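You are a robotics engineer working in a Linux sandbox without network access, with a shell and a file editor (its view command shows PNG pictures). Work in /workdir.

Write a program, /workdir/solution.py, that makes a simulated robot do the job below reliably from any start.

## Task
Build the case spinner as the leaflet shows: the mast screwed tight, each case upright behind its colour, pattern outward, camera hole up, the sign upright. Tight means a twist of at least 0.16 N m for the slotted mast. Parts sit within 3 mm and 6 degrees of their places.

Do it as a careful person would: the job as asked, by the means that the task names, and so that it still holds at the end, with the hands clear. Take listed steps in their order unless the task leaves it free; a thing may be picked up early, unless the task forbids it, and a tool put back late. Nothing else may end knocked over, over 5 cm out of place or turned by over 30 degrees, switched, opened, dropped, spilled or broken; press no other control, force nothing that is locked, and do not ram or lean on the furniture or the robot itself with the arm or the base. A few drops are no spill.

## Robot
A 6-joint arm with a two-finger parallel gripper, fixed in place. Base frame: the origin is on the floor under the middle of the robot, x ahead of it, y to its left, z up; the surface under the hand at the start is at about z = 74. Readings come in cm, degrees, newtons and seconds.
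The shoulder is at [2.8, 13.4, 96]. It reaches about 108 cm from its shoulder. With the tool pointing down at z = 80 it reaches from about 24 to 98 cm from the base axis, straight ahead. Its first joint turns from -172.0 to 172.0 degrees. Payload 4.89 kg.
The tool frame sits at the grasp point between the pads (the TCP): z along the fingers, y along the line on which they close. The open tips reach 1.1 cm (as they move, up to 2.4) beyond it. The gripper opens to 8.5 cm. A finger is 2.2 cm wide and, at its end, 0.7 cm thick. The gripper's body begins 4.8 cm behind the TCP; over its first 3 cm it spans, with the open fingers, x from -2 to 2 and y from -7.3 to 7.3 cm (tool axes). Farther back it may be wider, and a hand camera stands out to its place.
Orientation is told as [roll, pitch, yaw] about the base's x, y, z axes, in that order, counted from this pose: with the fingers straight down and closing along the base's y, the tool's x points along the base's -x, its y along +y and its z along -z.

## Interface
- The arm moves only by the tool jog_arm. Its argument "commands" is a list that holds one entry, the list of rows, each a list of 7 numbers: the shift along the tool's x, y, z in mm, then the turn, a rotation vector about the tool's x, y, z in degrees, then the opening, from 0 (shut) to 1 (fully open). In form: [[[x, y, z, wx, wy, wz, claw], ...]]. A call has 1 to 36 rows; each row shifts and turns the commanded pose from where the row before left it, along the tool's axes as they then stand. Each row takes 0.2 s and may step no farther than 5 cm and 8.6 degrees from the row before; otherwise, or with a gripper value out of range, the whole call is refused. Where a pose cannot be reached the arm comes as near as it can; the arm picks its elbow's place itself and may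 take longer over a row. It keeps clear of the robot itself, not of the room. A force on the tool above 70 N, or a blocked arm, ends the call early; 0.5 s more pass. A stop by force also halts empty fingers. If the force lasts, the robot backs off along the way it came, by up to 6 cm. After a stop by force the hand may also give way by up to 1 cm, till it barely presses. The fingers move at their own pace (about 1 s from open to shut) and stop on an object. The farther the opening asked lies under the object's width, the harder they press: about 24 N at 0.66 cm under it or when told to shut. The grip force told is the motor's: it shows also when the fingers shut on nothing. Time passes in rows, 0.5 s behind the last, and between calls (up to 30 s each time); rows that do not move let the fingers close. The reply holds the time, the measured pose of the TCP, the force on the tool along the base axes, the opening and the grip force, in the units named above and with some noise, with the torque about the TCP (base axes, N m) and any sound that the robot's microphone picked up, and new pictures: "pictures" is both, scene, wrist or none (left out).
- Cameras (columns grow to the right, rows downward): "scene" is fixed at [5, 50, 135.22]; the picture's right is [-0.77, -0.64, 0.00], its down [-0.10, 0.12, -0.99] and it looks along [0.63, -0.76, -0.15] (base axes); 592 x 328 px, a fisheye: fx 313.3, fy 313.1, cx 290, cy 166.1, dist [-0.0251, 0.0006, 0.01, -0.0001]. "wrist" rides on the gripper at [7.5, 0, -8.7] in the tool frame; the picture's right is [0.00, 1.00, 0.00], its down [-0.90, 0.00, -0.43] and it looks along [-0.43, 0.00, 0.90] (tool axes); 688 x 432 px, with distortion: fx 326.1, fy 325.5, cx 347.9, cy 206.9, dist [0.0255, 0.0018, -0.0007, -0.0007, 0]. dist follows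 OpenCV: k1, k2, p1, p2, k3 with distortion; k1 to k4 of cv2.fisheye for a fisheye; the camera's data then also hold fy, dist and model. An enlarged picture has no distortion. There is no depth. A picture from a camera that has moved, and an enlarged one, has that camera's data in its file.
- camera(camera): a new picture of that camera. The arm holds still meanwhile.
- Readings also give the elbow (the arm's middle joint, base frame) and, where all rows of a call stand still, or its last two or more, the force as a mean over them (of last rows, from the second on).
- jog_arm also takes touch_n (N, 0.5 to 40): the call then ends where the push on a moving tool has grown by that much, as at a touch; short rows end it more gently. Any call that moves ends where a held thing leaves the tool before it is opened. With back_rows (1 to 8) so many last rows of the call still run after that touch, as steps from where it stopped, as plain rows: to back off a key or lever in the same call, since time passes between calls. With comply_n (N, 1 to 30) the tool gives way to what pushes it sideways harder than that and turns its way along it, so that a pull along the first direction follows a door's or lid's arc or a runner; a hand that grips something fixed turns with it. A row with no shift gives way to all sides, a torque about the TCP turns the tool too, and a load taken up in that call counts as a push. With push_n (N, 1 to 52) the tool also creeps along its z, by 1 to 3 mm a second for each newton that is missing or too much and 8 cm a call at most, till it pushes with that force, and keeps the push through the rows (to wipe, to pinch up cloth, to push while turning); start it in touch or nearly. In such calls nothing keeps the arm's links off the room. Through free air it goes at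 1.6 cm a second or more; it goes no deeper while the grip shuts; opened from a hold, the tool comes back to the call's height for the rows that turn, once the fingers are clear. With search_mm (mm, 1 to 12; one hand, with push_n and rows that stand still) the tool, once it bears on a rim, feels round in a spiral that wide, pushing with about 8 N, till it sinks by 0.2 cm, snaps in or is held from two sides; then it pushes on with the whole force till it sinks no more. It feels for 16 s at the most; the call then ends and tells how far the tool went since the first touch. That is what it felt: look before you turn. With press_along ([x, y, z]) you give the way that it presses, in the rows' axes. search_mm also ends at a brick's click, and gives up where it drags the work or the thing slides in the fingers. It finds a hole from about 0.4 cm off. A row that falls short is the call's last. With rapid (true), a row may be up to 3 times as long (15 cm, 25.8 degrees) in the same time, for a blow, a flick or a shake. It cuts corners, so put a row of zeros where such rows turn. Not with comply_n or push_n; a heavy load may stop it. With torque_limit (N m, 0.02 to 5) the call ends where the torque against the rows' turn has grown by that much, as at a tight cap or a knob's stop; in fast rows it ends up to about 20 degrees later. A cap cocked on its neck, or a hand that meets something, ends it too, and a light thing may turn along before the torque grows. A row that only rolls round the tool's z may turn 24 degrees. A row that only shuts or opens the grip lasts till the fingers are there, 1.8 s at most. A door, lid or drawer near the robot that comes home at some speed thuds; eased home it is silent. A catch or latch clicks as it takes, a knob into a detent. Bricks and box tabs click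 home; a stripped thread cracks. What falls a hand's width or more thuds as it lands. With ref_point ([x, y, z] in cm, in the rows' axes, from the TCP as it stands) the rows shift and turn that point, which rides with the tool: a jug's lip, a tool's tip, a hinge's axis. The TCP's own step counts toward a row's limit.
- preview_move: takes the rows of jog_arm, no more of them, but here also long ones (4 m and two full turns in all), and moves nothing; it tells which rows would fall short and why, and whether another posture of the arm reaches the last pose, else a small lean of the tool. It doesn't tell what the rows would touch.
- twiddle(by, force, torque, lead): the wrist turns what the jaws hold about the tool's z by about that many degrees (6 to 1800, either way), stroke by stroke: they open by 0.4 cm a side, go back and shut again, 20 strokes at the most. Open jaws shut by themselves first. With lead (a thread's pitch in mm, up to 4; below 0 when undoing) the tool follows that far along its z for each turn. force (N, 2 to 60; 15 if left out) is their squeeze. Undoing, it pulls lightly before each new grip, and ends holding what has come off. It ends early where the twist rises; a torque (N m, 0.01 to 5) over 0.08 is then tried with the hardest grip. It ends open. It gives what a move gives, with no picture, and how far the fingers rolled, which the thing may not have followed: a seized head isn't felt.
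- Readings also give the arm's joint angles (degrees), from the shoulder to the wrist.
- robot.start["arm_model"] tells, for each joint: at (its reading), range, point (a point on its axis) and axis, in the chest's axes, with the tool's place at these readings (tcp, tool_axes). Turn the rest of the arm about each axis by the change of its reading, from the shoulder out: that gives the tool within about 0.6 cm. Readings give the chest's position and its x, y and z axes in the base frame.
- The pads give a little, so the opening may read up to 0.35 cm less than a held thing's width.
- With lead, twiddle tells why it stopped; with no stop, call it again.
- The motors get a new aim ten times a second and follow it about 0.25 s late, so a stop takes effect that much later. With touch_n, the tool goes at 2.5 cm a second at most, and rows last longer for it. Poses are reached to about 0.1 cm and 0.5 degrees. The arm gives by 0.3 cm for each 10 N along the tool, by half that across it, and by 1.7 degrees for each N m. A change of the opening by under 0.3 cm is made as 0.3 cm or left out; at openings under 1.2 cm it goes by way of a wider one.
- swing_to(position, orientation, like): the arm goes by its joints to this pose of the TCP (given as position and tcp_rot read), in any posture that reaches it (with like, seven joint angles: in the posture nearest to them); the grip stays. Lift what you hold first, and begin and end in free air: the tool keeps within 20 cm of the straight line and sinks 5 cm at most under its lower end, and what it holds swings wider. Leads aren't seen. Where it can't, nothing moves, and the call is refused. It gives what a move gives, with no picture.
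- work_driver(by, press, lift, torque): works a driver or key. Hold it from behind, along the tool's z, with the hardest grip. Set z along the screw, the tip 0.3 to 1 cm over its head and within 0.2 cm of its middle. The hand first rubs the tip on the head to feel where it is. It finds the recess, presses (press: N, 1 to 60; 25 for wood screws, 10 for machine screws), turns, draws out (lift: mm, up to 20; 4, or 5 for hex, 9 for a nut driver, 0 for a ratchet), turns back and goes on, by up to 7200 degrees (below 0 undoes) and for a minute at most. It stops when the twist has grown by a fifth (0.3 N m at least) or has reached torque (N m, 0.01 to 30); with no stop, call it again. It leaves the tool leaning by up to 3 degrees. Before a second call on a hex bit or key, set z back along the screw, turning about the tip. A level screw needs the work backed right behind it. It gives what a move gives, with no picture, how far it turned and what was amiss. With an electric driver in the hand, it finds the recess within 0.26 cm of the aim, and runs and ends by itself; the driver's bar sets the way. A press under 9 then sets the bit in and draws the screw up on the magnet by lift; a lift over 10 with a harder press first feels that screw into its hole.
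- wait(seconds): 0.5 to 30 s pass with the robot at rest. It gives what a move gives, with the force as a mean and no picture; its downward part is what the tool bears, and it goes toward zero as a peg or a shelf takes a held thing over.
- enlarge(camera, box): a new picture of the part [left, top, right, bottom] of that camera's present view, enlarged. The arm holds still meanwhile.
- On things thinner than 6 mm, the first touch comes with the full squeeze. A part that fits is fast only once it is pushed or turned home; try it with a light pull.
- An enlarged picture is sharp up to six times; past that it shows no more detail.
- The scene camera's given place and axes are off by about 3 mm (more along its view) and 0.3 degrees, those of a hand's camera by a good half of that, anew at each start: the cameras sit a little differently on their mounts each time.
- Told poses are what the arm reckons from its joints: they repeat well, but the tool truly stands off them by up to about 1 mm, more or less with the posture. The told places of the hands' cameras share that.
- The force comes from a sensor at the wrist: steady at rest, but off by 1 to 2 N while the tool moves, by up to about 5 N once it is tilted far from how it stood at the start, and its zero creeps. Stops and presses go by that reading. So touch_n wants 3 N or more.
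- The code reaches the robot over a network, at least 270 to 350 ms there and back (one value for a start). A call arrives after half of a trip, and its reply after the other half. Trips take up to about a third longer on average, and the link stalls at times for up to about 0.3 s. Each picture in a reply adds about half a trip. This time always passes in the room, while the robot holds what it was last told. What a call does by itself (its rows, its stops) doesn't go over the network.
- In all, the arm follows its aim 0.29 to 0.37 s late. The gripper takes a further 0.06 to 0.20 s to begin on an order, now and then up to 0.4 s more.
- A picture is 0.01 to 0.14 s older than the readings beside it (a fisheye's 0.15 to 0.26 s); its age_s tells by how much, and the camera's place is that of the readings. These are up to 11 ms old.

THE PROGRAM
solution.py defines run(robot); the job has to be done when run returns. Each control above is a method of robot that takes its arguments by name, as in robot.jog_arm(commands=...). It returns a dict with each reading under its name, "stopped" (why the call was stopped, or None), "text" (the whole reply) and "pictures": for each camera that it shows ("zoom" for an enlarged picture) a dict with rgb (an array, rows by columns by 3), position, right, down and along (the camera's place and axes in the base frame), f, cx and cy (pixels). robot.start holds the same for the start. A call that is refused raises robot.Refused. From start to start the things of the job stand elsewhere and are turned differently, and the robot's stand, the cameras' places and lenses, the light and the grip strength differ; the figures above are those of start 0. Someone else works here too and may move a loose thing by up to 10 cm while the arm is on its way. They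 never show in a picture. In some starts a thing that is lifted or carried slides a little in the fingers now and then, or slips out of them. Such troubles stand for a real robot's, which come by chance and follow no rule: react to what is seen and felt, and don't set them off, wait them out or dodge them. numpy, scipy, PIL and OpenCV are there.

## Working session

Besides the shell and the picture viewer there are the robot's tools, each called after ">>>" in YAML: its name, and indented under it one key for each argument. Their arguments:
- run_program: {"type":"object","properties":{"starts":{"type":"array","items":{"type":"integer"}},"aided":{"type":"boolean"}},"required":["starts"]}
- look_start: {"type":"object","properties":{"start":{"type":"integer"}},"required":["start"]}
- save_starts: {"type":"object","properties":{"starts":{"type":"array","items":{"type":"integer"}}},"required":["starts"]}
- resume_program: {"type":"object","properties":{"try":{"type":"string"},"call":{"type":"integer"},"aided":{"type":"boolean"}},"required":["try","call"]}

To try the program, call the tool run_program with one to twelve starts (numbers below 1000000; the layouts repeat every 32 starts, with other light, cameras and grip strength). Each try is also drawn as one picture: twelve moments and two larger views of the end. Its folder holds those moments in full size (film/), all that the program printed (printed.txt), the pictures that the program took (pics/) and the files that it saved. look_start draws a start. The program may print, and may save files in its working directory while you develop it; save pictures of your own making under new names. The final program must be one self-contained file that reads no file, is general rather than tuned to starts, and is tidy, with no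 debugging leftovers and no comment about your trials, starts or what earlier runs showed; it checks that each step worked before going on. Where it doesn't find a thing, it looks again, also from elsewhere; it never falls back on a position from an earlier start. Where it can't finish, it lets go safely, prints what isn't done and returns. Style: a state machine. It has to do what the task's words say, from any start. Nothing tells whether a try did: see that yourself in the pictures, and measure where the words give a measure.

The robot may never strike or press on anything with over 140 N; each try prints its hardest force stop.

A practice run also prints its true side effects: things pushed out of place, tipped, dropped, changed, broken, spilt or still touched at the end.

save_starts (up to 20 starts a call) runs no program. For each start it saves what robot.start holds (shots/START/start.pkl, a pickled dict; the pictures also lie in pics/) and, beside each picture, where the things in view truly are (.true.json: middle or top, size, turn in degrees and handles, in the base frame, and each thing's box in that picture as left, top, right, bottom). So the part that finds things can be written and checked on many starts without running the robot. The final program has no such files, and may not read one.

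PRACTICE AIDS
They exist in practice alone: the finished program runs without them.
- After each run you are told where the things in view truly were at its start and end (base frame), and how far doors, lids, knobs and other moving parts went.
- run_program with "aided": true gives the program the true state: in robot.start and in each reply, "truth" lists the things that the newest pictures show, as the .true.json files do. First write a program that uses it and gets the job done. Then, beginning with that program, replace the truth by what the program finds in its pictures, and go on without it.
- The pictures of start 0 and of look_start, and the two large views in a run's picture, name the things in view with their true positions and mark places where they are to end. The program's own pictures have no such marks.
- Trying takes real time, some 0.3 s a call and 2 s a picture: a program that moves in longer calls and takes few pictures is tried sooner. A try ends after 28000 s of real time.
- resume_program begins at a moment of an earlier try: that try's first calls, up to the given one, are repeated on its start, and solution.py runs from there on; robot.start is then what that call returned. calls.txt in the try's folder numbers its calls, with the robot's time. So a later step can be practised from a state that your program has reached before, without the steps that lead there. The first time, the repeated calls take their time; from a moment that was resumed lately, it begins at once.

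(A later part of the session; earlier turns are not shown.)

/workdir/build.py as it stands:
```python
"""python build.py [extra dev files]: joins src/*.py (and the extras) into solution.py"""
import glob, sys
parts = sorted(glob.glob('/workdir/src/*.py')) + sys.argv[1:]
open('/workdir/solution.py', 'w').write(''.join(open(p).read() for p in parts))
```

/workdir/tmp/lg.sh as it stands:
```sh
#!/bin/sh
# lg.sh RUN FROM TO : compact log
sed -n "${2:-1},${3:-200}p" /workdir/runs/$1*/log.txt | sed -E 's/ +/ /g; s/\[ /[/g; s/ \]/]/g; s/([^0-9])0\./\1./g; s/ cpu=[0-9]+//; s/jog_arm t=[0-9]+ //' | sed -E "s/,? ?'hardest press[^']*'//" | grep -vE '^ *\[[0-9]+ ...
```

>>> run_program:
  starts: [503,499,480,481,483,484,485,486,487,488,489,490]
  aided: true

```text
start 503: the program ran to its end; ended at 1029 s after 385 calls; force stops 0; side effects: none; picture: runs/038_start503/film.png
truly, at the start (base frame, cm): wide bearing ring middle [55.1, 9.7, 75.2], turned 33.0 degrees; small collar middle [66.0, 14.0, 75.2], turned -22.0 degrees; case holder middle [58.0, -17.5, 77.8], turned -90.0 degrees; orange flower case middle [80.8, 21.5, 82.3], turned -90.0 degrees; case holder middle [82.4, -37.1, 77.8], turned -180.0 degrees; green star case middle [80.8, -30.5, 82.3], turned -90.0 degrees; case holder middle [54.3, -17.0, 77.8], turned 93.0 degrees; blue dragon case middle [80.8, 33.5, 82.3], turned -90.0 degrees; case holder middle [64.6, -27.7, 77.8], turned 39.0 degrees; pink dotted case middle [80.8, -18.5, 82.3], turned -90.0 degrees; spinner disc middle [65.0, 29.5, 76.1], turned -70.0 degrees; shop sign middle [73.0, -26.5, 77.8], turned -90.0 degrees; slotted mast middle [73.0, -12.5, 82.7], turned -90.0 degrees
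truly, at the end (base frame, cm): small collar middle [69.6, 1.5, 79.9], turned 8.0 degrees; case holder middle [63.7, 1.6, 80.3], turned -90.0 degrees; orange flower case middle [63.4, 1.5, 85.8], turned -90.0 degrees; case holder middle [69.7, 7.3, 80.3], turned 179.0 degrees; green star case middle [69.6, -4.6, 85.8], turned -1.0 degrees; case holder middle [75.3, 1.5, 80.3], turned 88.0 degrees; blue dragon case middle [75.7, 1.5, 85.8], turned 89.0 degrees; case holder middle [69.5, -4.3, 80.3], turned -1.0 degrees; pink dotted case middle [69.7, 7.6, 85.8], turned 179.0 degrees; spinner disc middle [69.5, 1.5, 78.2], turned -91.0 degrees; shop sign middle [69.5, 1.5, 97.7], turned -83.0 degrees; slotted mast middle [69.5, 1.5, 88.4], turned -82.0 degrees; spinner work mat middle [69.5, 1.5, 75.6], turned -90.0 degrees; leaflet middle [103.2, 5.9, 87.3], turned -90.0 degrees; black dummy phone middle [97.3, 6.1, 143.5], turned -92.0 degrees; white dummy phone middle [97.3, 14.7, 143.5], turned -87.0 degrees
Trouble in state TAKE: the disc is not between the fingers
The case spinner is built.

start 499: the program ran to its end; ended at 974 s after 361 calls; force stops 0; side effects: none; picture: runs/038_start499/film.png
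truly, at the start (base frame, cm): wide bearing ring middle [87.7, 6.8, 75.2], turned 176.0 degrees; small collar middle [71.0, 25.0, 75.2], turned -90.0 degrees; case holder middle [60.7, -14.3, 77.8], turned -27.0 degrees; orange flower case middle [85.8, 31.5, 82.3], turned -90.0 degrees; case holder middle [60.5, -23.3, 77.8], turned 1.0 degrees; green star case middle [85.8, -20.5, 82.3], turned -90.0 degrees; case holder middle [60.3, -1.9, 77.8], turned -36.0 degrees; blue dragon case middle [85.8, 43.5, 82.3], turned -90.0 degrees; case holder middle [70.0, -20.5, 77.8], turned -90.0 degrees; pink dotted case middle [85.8, -8.5, 82.3], turned -90.0 degrees; spinner disc middle [68.3, 41.7, 76.1], turned 41.0 degrees; shop sign middle [78.0, -16.5, 77.8], turned -90.0 degrees; slotted mast middle [78.0, -2.5, 82.7], turned -90.0 degrees; spinner foot middle [74.5, 11.5, 78.4], turned -90.0 degrees; spinner work mat middle [74.5, 11.5, 75.6], turned -90.0 degrees
truly, at the end (base frame, cm): small collar middle [74.5, 11.5, 79.9], turned -62.0 degrees; case holder middle [77.4, 6.4, 80.3], turned 29.0 degrees; orange flower case middle [77.5, 6.1, 85.8], turned 29.0 degrees; case holder middle [71.8, 16.5, 80.3], turned -151.0 degrees; green star case middle [79.9, 14.4, 85.8], turned 119.0 degrees; case holder middle [69.5, 8.6, 80.3], turned -61.0 degrees; blue dragon case middle [71.6, 16.8, 85.8], turned -151.0 degrees; case holder middle [79.6, 14.3, 80.3], turned 119.0 degrees; pink dotted case middle [69.2, 8.5, 85.8], turned -61.0 degrees; spinner disc middle [74.6, 11.5, 78.2], turned 29.0 degrees; shop sign middle [74.6, 11.5, 97.7], turned -83.0 degrees; slotted mast middle [74.5, 11.5, 88.4], turned -84.0 degrees; spinner work mat middle [74.5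, 11.5, 75.6], turned -90.0 degrees; leaflet middle [104.0, 11.5, 87.3], turned -90.0 degrees
The case spinner is built.

start 480: the program ran to its end; ended at 1207 s after 450 calls; force stops 0; side effects: none; picture: runs/038_start480/film.png
truly, at the start (base frame, cm): wide bearing ring middle [71.6, 30.5, 75.2], turned 84.0 degrees; small collar middle [62.0, 29.4, 75.2], turned 137.0 degrees; case holder middle [55.3, 1.2, 77.8], turned -18.0 degrees; orange flower case middle [80.8, 36.5, 82.3], turned -90.0 degrees; case holder middle [52.7, -20.6, 77.0], turned 88.0 degrees; green star case middle [80.8, -15.5, 82.3], turned -90.0 degrees; case holder middle [66.0, -3.9, 77.8], turned -54.0 degrees; blue dragon case middle [80.8, 48.5, 82.3], turned -90.0 degrees; case holder middle [67.0, -16.0, 77.8], turned -115.0 degrees; pink dotted case middle [80.8, -3.5, 82.3], turned -90.0 degrees; spinner disc middle [57.6, 46.2, 76.1], turned -76.0 degrees; shop sign middle [73.0, -11.5, 77.8], turned -90.0 degrees; slotted mast middle [73.0, 2.5, 82.7], turned -90.0 degrees; spinner foot middle [69.5, 16.5, 78.4], turned -90.0 degrees; spinner work mat middle [69.5, 16.5, 75.6], turned -90.0 degrees
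truly, at the end (base frame, cm): small collar middle [69.3, 16.5, 79.9], turned 131.0 degrees; case holder middle [68.9, 10.7, 80.3], turned -4.0 degrees; orange flower case middle [63.2, 17.0, 85.8], turned -94.0 degrees; case holder middle [63.5, 16.9, 80.3], turned -94.0 degrees; green star case middle [69.0, 10.4, 85.8], turned -4.0 degrees; case holder middle [75.1, 16.1, 80.3], turned 86.0 degrees; blue dragon case middle [75.4, 16.0, 85.8], turned 86.0 degrees; case holder middle [69.7, 22.3, 80.3], turned 176.0 degrees; pink dotted case middle [69.8, 22.6, 85.8], turned 176.0 degrees; spinner disc middle [69.3, 16.5, 78.2], turned -94.0 degrees; shop sign middle [69.3, 16.6, 97.7], turned -84.0 degrees; slotted mast middle [69.3, 16.6, 88.4], turned -83.0 degrees; spinner work mat middle [69.5, 16.5, 75.6], turned -90.0 degrees; black dummy phone middle [97.3, 21.1, 143.5], turned -92.0 degrees; leaflet middle [103.4, 15.2, 87.3], turned -91.0 degrees
Trouble in state TAKE: the ring is not between the fingers
The case spinner is built.

start 481: the program ran to its end; ended at 1004 s after 383 calls; force stops 0; side effects: none; picture: runs/038_start481/film.png
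truly, at the start (base frame, cm): wide bearing ring middle [56.8, 13.5, 75.2], turned -30.0 degrees; small collar middle [61.3, 23.7, 75.2], turned 9.0 degrees; case holder middle [54.4, -13.2, 77.8], turned -164.0 degrees; orange flower case middle [80.8, 31.5, 82.3], turned -90.0 degrees; case holder middle [63.5, -7.0, 77.8], turned 117.0 degrees; green star case middle [80.8, -20.5, 82.3], turned -90.0 degrees; case holder middle [49.3, -3.6, 74.9], turned -105.0 degrees; blue dragon case middle [80.8, 43.5, 82.3], turned -90.0 degrees; case holder middle [65.0, -20.5, 77.8], turned -90.0 degrees; pink dotted case middle [80.8, -8.5, 82.3], turned -90.0 degrees; spinner disc middle [65.0, 39.5, 76.1], turned -70.0 degrees; shop sign middle [73.0, -16.5, 77.8], turned -90.0 degrees; slotted mast middle [73.0, -2.5, 82.7], turned -90.0 degrees
truly, at the end (base frame, cm): small collar middle [69.5, 11.5, 79.9], turned 7.0 degrees; case holder middle [69.5, 17.3, 80.3], turned 180.0 degrees; orange flower case middle [63.4, 11.5, 85.8], turned -91.0 degrees; case holder middle [75.3, 11.6, 80.3], turned 89.0 degrees; green star case middle [69.5, 5.4, 85.8], turned 1.0 degrees; case holder middle [63.7, 11.5, 80.3], turned -91.0 degrees; blue dragon case middle [75.7, 11.5, 85.8], turned 89.0 degrees; case holder middle [69.6, 5.7, 80.3], turned 1.0 degrees; pink dotted case middle [69.6, 17.7, 85.8], turned 180.0 degrees; spinner disc middle [69.5, 11.5, 78.2], turned -90.0 degrees; shop sign middle [69.5, 11.6, 97.7], turned -81.0 degrees; slotted mast middle [69.5, 11.5, 88.4], turned -81.0 degrees; spinner work mat middle [69.5, 11.5, 75.6], turned -90.0 degrees; leaflet middle [99.0, 11.5, 87.3], turned -90.0 degrees; black dummy phone middle [97.3, 16.1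, 143.5], turned -92.0 degrees; white dummy phone middle [97.3, 24.7, 143.5], turned -87.0 degrees
The case spinner is built.

start 483: the program ran to its end; ended at 1446 s after 533 calls; force stops 0; side effects: none; picture: runs/038_start483/film.png
truly, at the start (base frame, cm): wide bearing ring middle [50.7, 2.6, 75.2], turned 75.0 degrees; small collar middle [55.5, 24.9, 75.2], turned 58.0 degrees; case holder middle [47.0, -8.2, 77.0], turned -79.0 degrees; orange flower case middle [75.8, 31.5, 82.3], turned -90.0 degrees; case holder middle [53.0, -20.5, 77.8], turned -90.0 degrees; green star case middle [75.8, -20.5, 82.3], turned -90.0 degrees; case holder middle [45.4, -22.6, 77.0], turned 96.0 degrees; blue dragon case middle [75.8, 43.5, 82.3], turned -90.0 degrees; case holder middle [59.4, -21.5, 77.8], turned 41.0 degrees; pink dotted case middle [75.8, -8.5, 82.3], turned -90.0 degrees; spinner disc middle [57.9, 40.5, 76.1], turned 102.0 degrees; shop sign middle [68.0, -16.5, 77.8], turned -90.0 degrees; slotted mast middle [68.3, -3.9, 76.2], turned 112.0 degrees; spinner foot middle [64.5, 11.5, 78.4], turned -90.0 degrees; spinner work mat middle [64.5, 11.5, 75.6], turned -90.0 degrees
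truly, at the end (base frame, cm): small collar middle [64.6, 11.5, 79.9], turned 18.0 degrees; case holder middle [69.7, 8.9, 80.3], turned 63.0 degrees; orange flower case middle [70.0, 8.7, 85.8], turned 63.0 degrees; case holder middle [61.9, 6.4, 80.3], turned -27.0 degrees; green star case middle [67.4, 17.0, 85.8], turned 153.0 degrees; case holder middle [67.2, 16.7, 80.3], turned 153.0 degrees; blue dragon case middle [59.2, 14.5, 85.8], turned -117.0 degrees; case holder middle [59.5, 14.2, 80.3], turned -117.0 degrees; pink dotted case middle [61.8, 6.1, 85.8], turned -27.0 degrees; spinner disc middle [64.6, 11.6, 78.2], turned 63.0 degrees; shop sign middle [64.5, 11.6, 97.7], turned -33.0 degrees; slotted mast middle [64.5, 11.6, 88.4], turned 147.0 degrees; spinner work mat middle [64.5, 11.5, 75.6], turned -90.0 degrees; leaflet middle [94.0, 11.5, 87.3], turned -90.0 degrees; black dummy phone middle [92.3, 16.1, 143.5], turned -92.0 degrees; white dummy phone middle [92.3, 24.7, 143.5], turned -87.0 degrees
Trouble in state TAKE: the disc slipped out of the fingers
Trouble in state LOWER: the blue case cannot be put down as it is held
Trouble in state REACH: the blue case is not where it was
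Trouble in state REACH: the blue case is not where it was
The case spinner is built.

start 484: the program ran to its end; ended at 1093 s after 390 calls; force stops 0; side effects: none; picture: runs/038_start484/film.png
truly, at the start (base frame, cm): wide bearing ring middle [50.1, 12.1, 75.2], turned 50.0 degrees; small collar middle [65.0, 28.1, 75.2], turned 17.0 degrees; case holder middle [53.5, 4.6, 77.8], turned -23.0 degrees; orange flower case middle [75.8, 36.5, 82.3], turned -90.0 degrees; case holder middle [51.6, -17.6, 77.8], turned -136.0 degrees; green star case middle [75.8, -15.5, 82.3], turned -90.0 degrees; case holder middle [60.4, -4.9, 77.8], turned 151.0 degrees; blue dragon case middle [75.8, 48.5, 82.3], turned -90.0 degrees; case holder middle [62.5, -18.2, 77.8], turned -136.0 degrees; pink dotted case middle [75.8, -3.5, 82.3], turned -90.0 degrees; spinner disc middle [57.8, 45.9, 76.1], turned -70.0 degrees; shop sign middle [68.0, -11.5, 77.8], turned -90.0 degrees; slotted mast middle [68.0, 2.5, 82.7], turned -90.0 degrees
truly, at the end (base frame, cm): case holder middle [64.2, 10.7, 80.3], turned -3.0 degrees; orange flower case middle [58.4, 16.8, 85.8], turned -94.0 degrees; case holder middle [58.8, 16.8, 80.3], turned -94.0 degrees; green star case middle [64.2, 10.3, 85.8], turned -3.0 degrees; case holder middle [64.9, 22.3, 80.3], turned 176.0 degrees; blue dragon case middle [70.6, 16.1, 85.8], turned 87.0 degrees; case holder middle [70.3, 16.2, 80.3], turned 87.0 degrees; pink dotted case middle [64.9, 22.4, 85.8], turned 176.0 degrees; spinner disc middle [64.5, 16.5, 78.2], turned -93.0 degrees; shop sign middle [64.5, 16.5, 97.7], turned -83.0 degrees; slotted mast middle [64.5, 16.5, 88.4], turned -83.0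 degrees; spinner work mat middle [64.5, 16.5, 75.6], turned -90.0 degrees; leaflet middle [94.0, 16.5, 87.3], turned -90.0 degrees; black dummy phone middle [92.3, 21.1, 143.5], turned -92.0 degrees; white dummy phone middle [92.3, 29.7, 143.5], turned -87.0 degrees
Trouble in state CARRY: the holder slipped out of the fingers
The case spinner is built.

start 485: the program ran to its end; ended at 991 s after 377 calls; force stops 0; side effects: none; picture: runs/038_start485/film.png
truly, at the start (base frame, cm): wide bearing ring middle [51.1, 26.3, 75.2], turned 77.0 degrees; small collar middle [61.0, 35.0, 75.2], turned -90.0 degrees; case holder middle [44.4, 12.5, 74.9], turned -98.0 degrees; orange flower case middle [75.8, 41.5, 82.3], turned -90.0 degrees; case holder middle [51.4, -15.8, 77.8], turned 81.0 degrees; green star case middle [75.8, -10.5, 82.3], turned -90.0 degrees; case holder middle [46.8, -0.2, 77.0], turned -79.0 degrees; blue dragon case middle [75.8, 53.5, 82.3], turned -90.0 degrees; case holder middle [59.2, -12.9, 77.8], turned -112.0 degrees; pink dotted case middle [75.8, 1.5, 82.3], turned -90.0 degrees; spinner disc middle [56.2, 51.7, 76.1], turned 67.0 degrees; shop sign middle [68.0, -6.5, 77.8], turned -90.0 degrees; slotted mast middle [68.0, 7.5, 82.7], turned -90.0 degrees; spinner foot middle [64.5, 21.5, 78.4], turned -90.0 degrees; spinner work mat middle [64.5, 21.5, 75.6], turned -90.0 degrees
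truly, at the end (base frame, cm): small collar middle [64.5, 21.5, 79.9], turned -119.0 degrees; case holder middle [69.5, 24.4, 80.3], turned 121.0 degrees; orange flower case middle [67.7, 16.3, 85.8], turned 31.0 degrees; case holder middle [61.5, 26.5, 80.3], turned -150.0 degrees; green star case middle [69.8, 24.7, 85.8], turned 121.0 degrees; case holder middle [59.6, 18.5, 80.3], turned -59.0 degrees; blue dragon case middle [61.3, 26.7, 85.8], turned -150.0 degrees; case holder middle [67.5, 16.5, 80.3], turned 31.0 degrees; pink dotted case middle [59.3, 18.2, 85.8], turned -59.0 degrees; spinner disc middle [64.5, 21.5, 78.2], turned 31.0 degrees; shop sign middle [64.5, 21.6, 97.7], turned 91.0 degrees; slotted mast middle [64.5, 21.5, 88.4], turned -89.0 degrees; spinner work mat middle [64.5, 21.5, 75.6], turned -90.0 degrees; small pink argyle case middle [92.3, 16.9, 143.4], turned -92.0 degrees; small clear argyle case middle [92.3, 8.3, 143.4], turned -88.0 degrees
The case spinner is built.

start 486: the program ran to its end; ended at 994 s after 376 calls; force stops 0; side effects: none; picture: runs/038_start486/film.png
truly, at the start (base frame, cm): wide bearing ring middle [51.8, 1.8, 75.2], turned -10.0 degrees; small collar middle [61.0, 15.0, 75.2], turned -90.0 degrees; case holder middle [56.4, -18.7, 77.8], turned -38.0 degrees; orange flower case middle [75.8, 21.5, 82.3], turned -90.0 degrees; case holder middle [53.5, -37.6, 77.8], turned -124.0 degrees; green star case middle [75.8, -30.5, 82.3], turned -90.0 degrees; case holder middle [44.5, -23.3, 74.9], turned 81.0 degrees; blue dragon case middle [75.8, 33.5, 82.3], turned -90.0 degrees; case holder middle [64.0, -25.5, 77.8], turned 101.0 degrees; pink dotted case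 middle [75.8, -18.5, 82.3], turned -90.0 degrees; spinner disc middle [60.0, 29.5, 76.1], turned -70.0 degrees; shop sign middle [68.0, -26.5, 77.8], turned -90.0 degrees; slotted mast middle [68.0, -12.5, 82.7], turned -90.0 degrees; spinner foot middle [64.5, 1.5, 78.4], turned -90.0 degrees; spinner work mat middle [64.5, 1.5, 75.6], turned -90.0 degrees
truly, at the end (base frame, cm): small collar middle [64.5, 1.5, 79.9], turned -90.0 degrees; case holder middle [64.5, -4.3, 80.3], turned 0.0 degrees; orange flower case middle [58.6, 1.4, 85.8], turned -90.0 degrees; case holder middle [64.5, 7.3, 80.3], turned -180.0 degrees; green star case middle [64.4, -4.7, 85.8], turned 0.0 degrees; case holder middle [58.7, 1.5, 80.3], turned -90.0 degrees; blue dragon case middle [70.6, 1.5, 85.8], turned 90.0 degrees; case holder middle [70.3, 1.5, 80.3], turned 90.0 degrees; pink dotted case middle [64.6, 7.6, 85.8], turned -180.0 degrees; spinner disc middle [64.5, 1.5, 78.2], turned -90.0 degrees; shop sign middle [64.5, 1.5, 97.7], turned -82.0 degrees; slotted mast middle [64.5, 1.5, 88.4], turned -81.0 degrees; spinner work mat middle [64.5, 1.5, 75.6], turned -90.0 degrees; leaflet middle [94.0, 1.5, 87.3], turned -90.0 degrees; black dummy phone middle [92.3, 6.1, 143.5], turned -92.0 degrees; white dummy phone middle [92.3, 14.7, 143.5], turned -87.0 degrees
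The case spinner is built.

start 487: the program ran to its end; ended at 961 s after 358 calls; force stops 0; side effects: none; picture: runs/038_start487/film.png
truly, at the start (base frame, cm): wide bearing ring middle [55.5, 7.1, 75.2], turned 83.0 degrees; small collar middle [62.7, 18.4, 75.2], turned -39.0 degrees; case holder middle [58.3, -16.2, 77.8], turned -90.0 degrees; orange flower case middle [80.8, 26.5, 82.3], turned -90.0 degrees; case holder middle [60.4, -31.1, 77.8], turned 75.0 degrees; green star case middle [80.8, -25.5, 82.3], turned -90.0 degrees; case holder middle [65.0, -12.5, 77.8], turned -90.0 degrees; blue dragon case middle [80.8, 38.5, 82.3], turned -90.0 degrees; case holder middle [66.3, -22.7, 77.8], turned 8.0 degrees; pink dotted case middle [80.8, -13.5, 82.3], turned -90.0 degrees; spinner disc middle [65.0, 34.5, 76.1], turned -70.0 degrees; shop sign middle [73.0, -21.5, 77.8], turned -90.0 degrees; slotted mast middle [73.0, -7.5, 82.7], turned -90.0 degrees; spinner foot middle [69.5, 6.5, 78.4], turned -90.0 degrees; spinner work mat middle [69.5, 6.5, 75.6], turned -90.0 degrees
truly, at the end (base frame, cm): small collar middle [69.5, 6.5, 79.9], turned -39.0 degrees; case holder middle [69.8, 0.7, 80.3], turned 3.0 degrees; orange flower case middle [63.3, 6.1, 85.8], turned -88.0 degrees; case holder middle [69.2, 12.3, 80.3], turned -178.0 degrees; green star case middle [69.8, 0.4, 85.8], turned 3.0 degrees; case holder middle [75.2, 6.7, 80.3], turned 93.0 degrees; blue dragon case middle [75.6, 6.7, 85.8], turned 93.0 degrees; case holder middle [63.7, 6.2, 80.3], turned -88.0 degrees; pink dotted case middle [69.2, 12.6, 85.8], turned -178.0 degrees; spinner disc middle [69.5, 6.5, 78.2], turned -87.0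 degrees; shop sign middle [69.5, 6.5, 97.7], turned -83.0 degrees; slotted mast middle [69.5, 6.5, 88.4], turned -83.0 degrees; spinner work mat middle [69.5, 6.5, 75.6], turned -90.0 degrees; leaflet middle [103.0, 6.8, 87.3], turned -88.0 degrees
The case spinner is built.

start 488: the program ran to its end; ended at 1074 s after 395 calls; force stops 0; side effects: none; picture: runs/038_start488/film.png
truly, at the start (base frame, cm): wide bearing ring middle [62.6, 1.4, 75.2], turned 171.0 degrees; small collar middle [70.0, 23.7, 75.2], turned 87.0 degrees; case holder middle [61.4, -23.4, 77.8], turned -8.0 degrees; orange flower case middle [85.8, 31.5, 82.3], turned -90.0 degrees; case holder middle [59.7, -17.3, 77.8], turned -172.0 degrees; green star case middle [85.8, -20.5, 82.3], turned -90.0 degrees; case holder middle [61.6, -11.2, 77.8], turned -159.0 degrees; blue dragon case middle [85.8, 43.5, 82.3], turned -90.0 degrees; case holder middle [70.0, -20.5, 77.8], turned -90.0 degrees; pink dotted case middle [85.8, -8.5, 82.3], turned -90.0 degrees; spinner disc middle [70.0, 39.5, 76.1], turned -70.0 degrees; shop sign middle [78.0, -16.5, 77.8], turned -90.0 degrees; slotted mast middle [78.0, -2.5, 82.7], turned -90.0 degrees; spinner foot middle [74.5, 11.5, 78.4], turned -90.0 degrees; spinner work mat middle [74.5, 11.5, 75.6], turned -90.0 degrees
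truly, at the end (base frame, cm): small collar middle [74.5, 11.5, 79.9], turned 116.0 degrees; case holder middle [68.8, 11.6, 80.3], turned -91.0 degrees; orange flower case middle [68.4, 11.7, 85.8], turned -91.0 degrees; case holder middle [80.3, 11.4, 80.3], turned 88.0 degrees; green star case middle [74.5, 5.3, 85.8], turned -1.0 degrees; case holder middle [74.6, 17.3, 80.3], turned 179.0 degrees; blue dragon case middle [80.7, 11.3, 85.8], turned 88.0 degrees; case holder middle [74.4, 5.7, 80.3], turned -1.0 degrees; pink dotted case middle [74.7, 17.6, 85.8], turned 179.0 degrees; spinner disc middle [74.5, 11.5, 78.2], turned -91.0 degrees; shop sign middle [74.6, 11.5, 97.7], turned -83.0 degrees; slotted mast middle [74.5, 11.5, 88.4], turned -83.0 degrees; spinner work mat middle [74.5, 11.5, 75.6], turned -90.0 degrees; leaflet middle [104.0, 11.5, 87.3], turned -90.0 degrees; black dummy phone middle [102.3, 16.1, 143.5], turned -92.0 degrees; white dummy phone middle [102.3, 24.7, 143.5], turned -87.0 degrees
Trouble in state CARRY: the holder slipped out of the fingers
The case spinner is built.

start 489: the program ran to its end; ended at 1272 s after 477 calls; force stops 0; side effects: none; picture: runs/038_start489/film.png
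truly, at the start (base frame, cm): wide bearing ring middle [66.4, 14.5, 75.2], turned 175.0 degrees; small collar middle [80.0, 22.4, 75.2], turned 79.0 degrees; case holder middle [67.8, -17.4, 77.8], turned 125.0 degrees; orange flower case middle [90.8, 31.5, 82.3], turned -90.0 degrees; case holder middle [75.2, -7.5, 77.8], turned -4.0 degrees; green star case middle [90.8, -20.5, 82.3], turned -90.0 degrees; case holder middle [60.8, -16.3, 77.0], turned -90.0 degrees; blue dragon case middle [90.8, 43.5, 82.3], turned -90.0 degrees; case holder middle [78.0, -23.0, 77.8], turned -58.0 degrees; pink dotted case middle [90.8, -8.5, 82.3], turned -90.0 degrees; spinner disc middle [72.8, 41.0, 76.1], turned 55.0 degrees; shop sign middle [83.0, -16.5, 77.8], turned -90.0 degrees; slotted mast middle [83.0, -2.5, 82.7], turned -90.0 degrees
truly, at the end (base frame, cm): small collar middle [79.5, 11.4, 79.9], turned 73.0 degrees; case holder middle [76.3, 16.2, 80.3], turned -146.0 degrees; orange flower case middle [82.8, 6.3, 85.8], turned 35.0 degrees; case holder middle [82.7, 6.6, 80.3], turned 35.0 degrees; green star case middle [84.5, 14.9, 85.8], turned 124.0 degrees; case holder middle [84.3, 14.7, 80.3], turned 124.0 degrees; blue dragon case middle [76.0, 16.4, 85.8], turned -146.0 degrees; case holder middle [74.7, 8.2, 80.3], turned -56.0 degrees; pink dotted case middle [74.5, 7.9, 85.8], turned -56.0 degrees; spinner disc middle [79.5, 11.4, 78.2], turned 34.0 degrees; shop sign middle [79.5, 11.4, 97.7], turned -82.0 degrees; slotted mast middle [79.5, 11.5, 88.4], turned -82.0 degrees; spinner work mat middle [79.5, 11.5, 75.6], turned -90.0 degrees; leaflet middle [109.0, 11.5, 87.3], turned -90.0 degrees; black dummy phone middle [107.3,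 16.1, 143.5], turned -92.0 degrees; white dummy phone middle [107.3, 24.7, 143.5], turned -87.0 degrees
Trouble in state TAKE: the collar is not between the fingers
Trouble in state TAKE: the sign slipped out of the fingers
The case spinner is built.

start 490: the program ran to its end; ended at 960 s after 360 calls; force stops 0; side effects: none; picture: runs/038_start490/film.png
truly, at the start (base frame, cm): wide bearing ring middle [60.1, 15.4, 75.2], turned -137.0 degrees; small collar middle [71.0, 20.0, 75.2], turned -90.0 degrees; case holder middle [54.6, 10.4, 77.0], turned -90.0 degrees; orange flower case middle [85.8, 26.5, 82.3], turned -90.0 degrees; case holder middle [62.1, -22.6, 77.8], turned -116.0 degrees; green star case middle [85.8, -25.5, 82.3], turned -90.0 degrees; case holder middle [55.2, -8.5, 77.0], turned -106.0 degrees; blue dragon case middle [85.8, 38.5, 82.3], turned -90.0 degrees; case holder middle [70.0, -25.5, 77.8], turned -90.0 degrees; pink dotted case middle [85.8, -13.5, 82.3], turned -90.0 degrees; spinner disc middle [65.0, 36.2, 76.1], turned 20.0 degrees; shop sign middle [78.0, -21.5, 77.8], turned -90.0 degrees; slotted mast middle [78.0, -7.5, 82.7], turned -90.0 degrees; spinner foot middle [74.5, 6.5, 78.4], turned -90.0 degrees; spinner work mat middle [74.5, 6.5, 75.6], turned -90.0 degrees
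truly, at the end (base frame, cm): small collar middle [74.5, 6.5, 79.9], turned -89.0 degrees; case holder middle [74.7, 12.3, 80.3], turned 178.0 degrees; orange flower case middle [74.3, 0.4, 85.8], turned -1.0 degrees; case holder middle [74.4, 0.7, 80.3], turned -1.0 degrees; green star case middle [80.7, 6.4, 85.8], turned 89.0 degrees; case holder middle [80.3, 6.4, 80.3], turned 89.0 degrees; blue dragon case middle [74.8, 12.7, 85.8], turned 178.0 degrees; case holder middle [68.7, 6.7, 80.3], turned -91.0 degrees; pink dotted case middle [68.4, 6.6, 85.8], turned -91.0 degrees; spinner disc middle [74.5, 6.5, 78.2], turned -1.0 degrees; shop sign middle [74.5, 6.5, 97.7], turned -82.0 degrees; slotted mast middle [74.5, 6.5, 88.4], turned -81.0 degrees; spinner work mat middle [74.5, 6.5, 75.6], turned -90.0 degrees; leaflet middle [104.0, 6.5, 87.3], turned -90.0 degrees; black dummy phone middle [102.3, 11.1, 143.5], turned -92.0 degrees; white dummy phone middle [102.3, 19.7, 143.5], turned -87.0 degrees
The case spinner is built.
```

```bash
cd /workdir; diff -r src tmp/src_037 && echo "src = 037"; for r in 503 480 489; do echo == $r; sh tmp/lg.sh 038_start$r 1 5000 170 > tmp/o1.txt; n=$(grep -n "not between" tmp/o1.txt | head -1 | cut -d: -f1); sed -n "$((n-5)),$((n+6))p" tmp/o1.txt | grep -v "^RECOVER\|^REVIEW"; done; echo == 483;  sh tmp/lg.sh 038_start483 1 5000 170 > tmp/o1.txt; n=$(grep -n "cannot be put down" tmp/o1.txt | head -1 | cut -d: -f1); sed -n "$((n-10)),$((n+60))p" tmp/o1.txt | grep -v "^RECOVER\|^REVIEW\|spinner ON\|^SEARCH\|missing"
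```

```text
src = 037
== 503
 fit[53] disc SEATED s=.96 n=535 d=[-.01 . -.01] r=[. . -.] err [.08 .04 -.01] dyaw -.1 tilt .0/0
 at pick: err [.09 .05 -.01] dyaw -.1 tilt .0/0
TAKE call=53 t=146
 [56] p=[65.0, 29.44, 77.74] F=[.0, .4, .2] w=5.82 
 fit[57] disc AT_HAND s=.01 n=383 d=[.09 -.01 .] r=[-. -. .1] err [-3.02 3.77 -.01] dyaw 1.0 tilt .0/0
>> Trouble in state TAKE: the disc is not between the fingers
SEARCH call=58 t=160
 missing [] cam [.03 -.23 .45] [-.03 .09 .19]
 fit[71] spinner ON_THE_POST s=.96 n=330 d=[.05 -. .01] r=[-. . .] err [1.41 -24.27 2.3] tilt .1/0
 plan the disc on the post cost=1.5 from [68.31 25.82 76.1] upright att=[. . 18.57] to att=[-.01 .07 -.] tcp=[. . 3.09] w=3.4 open=5.8
== 480
 fit[28] ring SEATED s=.76 n=76 d=[.03 .01 -.09] r=[-. .7 -.] err [.15 -.12 -.07] tilt .7/0
 at pick: err [.11 -.13 .02] tilt .0/0
TAKE call=28 t=82
 [31] p=[71.63, 30.49, 77.02] F=[-.4, -.2, .4] w=7.23 
 fit[32] ring AT_HAND s=.00 n=110 d=[.09 .15 .] r=[. -. -.] err [-4.7 -3.58 .02] tilt .0/0
>> Trouble in state TAKE: the ring is not between the fingers
SURVEY call=33 t=96
 fit[58] mat LEVEL s=.69 n=444 d=[.02 .05 -.02] r=[. .1 .] 
 missing [] cam [.05 .05 .01] [.04 .05 .01]
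 fit[64] spinner ON_THE_POST s=.91 n=330 d=[.01 .01 .01] r=[. . .] err [12.05 -29.79 2.26] tilt .1/0
== 489
 fit[53] collar SEATED s=.78 n=49 d=[. -.02 -.04] r=[.5 .6 -.] err [-.08 .05 -.04] tilt .8/0
 at pick: err [-.08 .07 .] tilt .0/0
TAKE call=53 t=136
 [56] p=[79.95, 22.41, 77.27] F=[-.3, .5, .5] w=5.43 
 fit[57] collar AT_HAND s=.00 n=84 d=[.07 -.02 .] r=[-. -. -.] err [-6.92 -2.85 .] tilt .0/0
>> Trouble in state TAKE: the collar is not between the fingers
SEARCH call=58 t=149
 missing [] cam [.06 .03 .38] [-.17 .08 .1]
 fit[71] spinner ON_THE_POST s=.91 n=330 d=[.08 -.01 .01] r=[-. . .] err [6.69 -29.43 2.23] tilt .1/0
 plan the disc on the post cost=.5 from [72.75 41.08 76.07] upright att=[.01 .02 25.05] to att=[-.05 .07 -.] tcp=[. . 3.09] w=3.4 open=5.8
== 483
TAKE call=322 t=892
 [325] p=[75.46, 40.24, 89.33] F=[.5, .5, .0] w=3.13 
 fit[326] blue case AT_HAND s=.88 n=163 d=[-.2 -. -.01] r=[.1 -. -.4] err [-.05 .12 -.06] dyaw -.2 tilt 2.9/93
 width 1.16
LOWER call=330 t=916
 grip[331] w=1.12 firm .57 d=[-.05 -.02 .03] r=[4.7 -.1 1.6] | slid .57 d=[1.51 -.11 -1.55] r=[2.7 -10.9 -.3] | true [.34 -.75 -.21] tilt 95
 grip[333] w=1.12 firm .40 d=[-.02 -.04 .] r=[1.6 . 1.4] | slid .62 d=[.01 -.11 -1.15] r=[4. -3.5 1.6] | true [.29 -.75 -.1] tilt 90
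 grip[335] w=1.12 firm .43 d=[-.03 -.03 .01] r=[4.1 . -.1] | SLID .60 d=[.56 -.09 .54] r=[4.7 -3.6 .7] | true [.34 -.75 -.12] tilt 94
>> Trouble in state LOWER: the blue case cannot be put down as it is held
LOWER call=336 t=930
 grip[337] w=1.12 firm .60 d=[.05 .03 -.] r=[.3 .2 .2] | SLID .79 d=[-.09 .03 -.29] r=[.4 3.5 .2] | true [.23 -.09 -.52] tilt 90
 grip[339] w=1.12 firm .77 d=[.01 .01 -.] r=[.2 .1 .1] | slid .77 d=[-.08 .03 -.18] r=[.1 .8 .4] | true [-.11 -.01 -.33] tilt 90
 [341] p=[76.01, 40.87, 91.73] F=[1.2, .9, -.2] w=1.12 stopped in row 28: TOUCH 
 height 2.21 off=[-.02 .02]
 grip[342] w=1.12 firm .79 d=[.02 .01 -.] r=[.2 .2 .2] | slid .79 d=[.02 .01 -.33] r=[.1 .6 .4] | true [-.18 -.07 -.36] tilt 90
 height 2.21 off=[. .04]
 [343] p=[75.98, 40.47, 91.35] F=[.6, .7, 6.6] w=1.12 ['the tool went since the first touch: [-.06, -.36, -.27]']
 height 1.84 off=[-.05 -.31]
 [344] p=[76.0, 40.51, 91.21] F=[-.7, -.1, 7.1] w=1.09 ['the tool went since the first touch: [.04, .02, -.15]']
 height 1.70 off=[-.15 -.27]
 grip[346] w=1.09 firm .34 d=[-.02 .01 .] r=[1.5 . -.1] | SLID .72 d=[.63 -. -1.4] r=[3.2 -4.6 .9] | true [-.45 -.51 -.84] tilt 94
 grip[348] w=1.09 firm .52 d=[-.03 .01 -.] r=[.1 . .2] | slid .71 d=[.49 .01 -.86] r=[2.3 7.6 .7] | true [1.01 -.35 .02] tilt 94
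 [350] p=[75.91, 40.59, 92.0] F=[.1, .5, -1.0] w=1.09 stopped in row 26: TOUCH 
 height 2.65 off=[.05 -.08]
 grip[351] w=1.09 firm .54 d=[-.03 -. -.] r=[.4 . .2] | slid .77 d=[.35 .04 -.87] r=[2.7 8.3 1.2] | true [1.05 -.41 .01] tilt 94
 height 2.69 off=[.01 -.07]
 [352] p=[76.3, 40.53, 91.13] F=[.5, .7, -1.7] w=1.0 ['the tool went since the first touch: [.38, -.06, -.82]']
 height 1.83 off=[.12 -.08]
 [353] p=[76.28, 40.47, 89.05] F=[.5, .5, .3] w=.95 stopped in row 3: it sank and bears again, or is held from two sides ['the tool went since the first touch: [.0, -.06,
 height -.22 off=[.17 .02]
 plan the green case in its holder cost=.7 from [75.75 -20.58 82.24] upright att=[-.03 -1.77 89.94] to att=[.01 .1 -26.84] tcp=[3.25 . 14.61] w=1.14 open=3.1
 fit[367] green case SEATED s=.86 n=135 d=[. -.04 -.13] r=[-.1 -.7 .2] err [-.04 .04 -.18] dyaw .3 tilt 3.0/93
 at pick: err [-.02 -.05 -.05] dyaw .1 tilt 3.0/93
TAKE call=367 t=1040
 [370] p=[75.43, -23.72, 89.28] F=[.3, .4, .7] w=3.2 
 fit[371] green case AT_HAND s=.89 n=172 d=[-.03 .01 -.] r=[.1 -. -.1] err [-.02 -.02 -.05] dyaw -.0 tilt 3.1/93
 width 1.16
LOWER call=376 t=1067
 grip[377] w=1.16 firm .69 d=[.03 -.03 .] r=[.5 .1 .8] | slid .71 d=[.45 -.04 .66] r=[.5 -2.6 .4] | true [.08 -.1 -.04] tilt 91
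 grip[379] w=1.16 firm .71 d=[.02 -.02 .] r=[.6 .1 1.1] | slid .71 d=[-.11 -.02 .32] r=[.7 .3 .8] | true [.05 -.08 -.01] tilt 91
 [381] p=[64.39, 18.36, 93.5] F=[.6, .2, -.1] w=1.16 
 [382] p=[64.39, 18.38, 92.76] F=[.5, .6, 2.4] w=1.16 stopped in row 7: TOUCH 
 height -.08 off=[.18 .24]
 fit[390] green case SEATED SITS s=.81 n=218 d=[.04 .04 .06] r=[.2 . -.1] err [-.07 -.08 -.04] dyaw -.1 tilt 3.2/93
>> Done: the green case in its holder
 plan the orange case in its holder cost=.8 from [75.77 31.46 82.24] upright att=[-.01 -1.86 -90.2] to att=[.01 .1 63.03] tcp=[-3.25 . 14.61] w=1.14 open=3.1
 fit[394] orange case SEATED s=.90 n=137 d=[-.04 -.02 -.04] r=[-. .1 -.2] err [-.07 -.04 -.1] dyaw -.1 tilt 2.5/93
 at pick: err [-.06 -.06 -.05] dyaw .0 tilt 2.5/93
TAKE call=394 t=1104
 [397] p=[75.53, 34.75, 89.37] F=[.7, .3, .1] w=3.16 
 fit[398] orange case AT_HAND s=.90 n=143 d=[.05 .01 .] r=[.1 -. -.1] err [-.06 -.11 -.05] dyaw -.1 tilt 2.6/93
 width 1.12
LOWER call=403 t=1132
 grip[404] w=1.16 firm .65 d=[.04 .04 .01] r=[-1.4 .1 -2.4] | SLID .78 d=[-.32 .04 .16] r=[-1.5 4.8 -1.7] | true [.33 .33 .31] tilt 92
 grip[406] w=1.16 firm .76 d=[. -. .] r=[-. .1 -.1] | slid .72 d=[-.21 -.01 -.02] r=[-. 1. -.2] | true [.05 -.04 -.06] tilt 90
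 [408] p=[68.34, 5.66, 93.56] F=[.7, .4, .7] w=1.16 
 [409] p=[68.26, 5.65, 92.93] F=[.7, .8, 2.1] w=1.16 stopped in row 6: TOUCH 
 height .02 off=[.08 -.13]
```

```bash
cd /workdir; python build.py; cmp solution.py tmp/solution_037.py && echo same
```

```text
same
```

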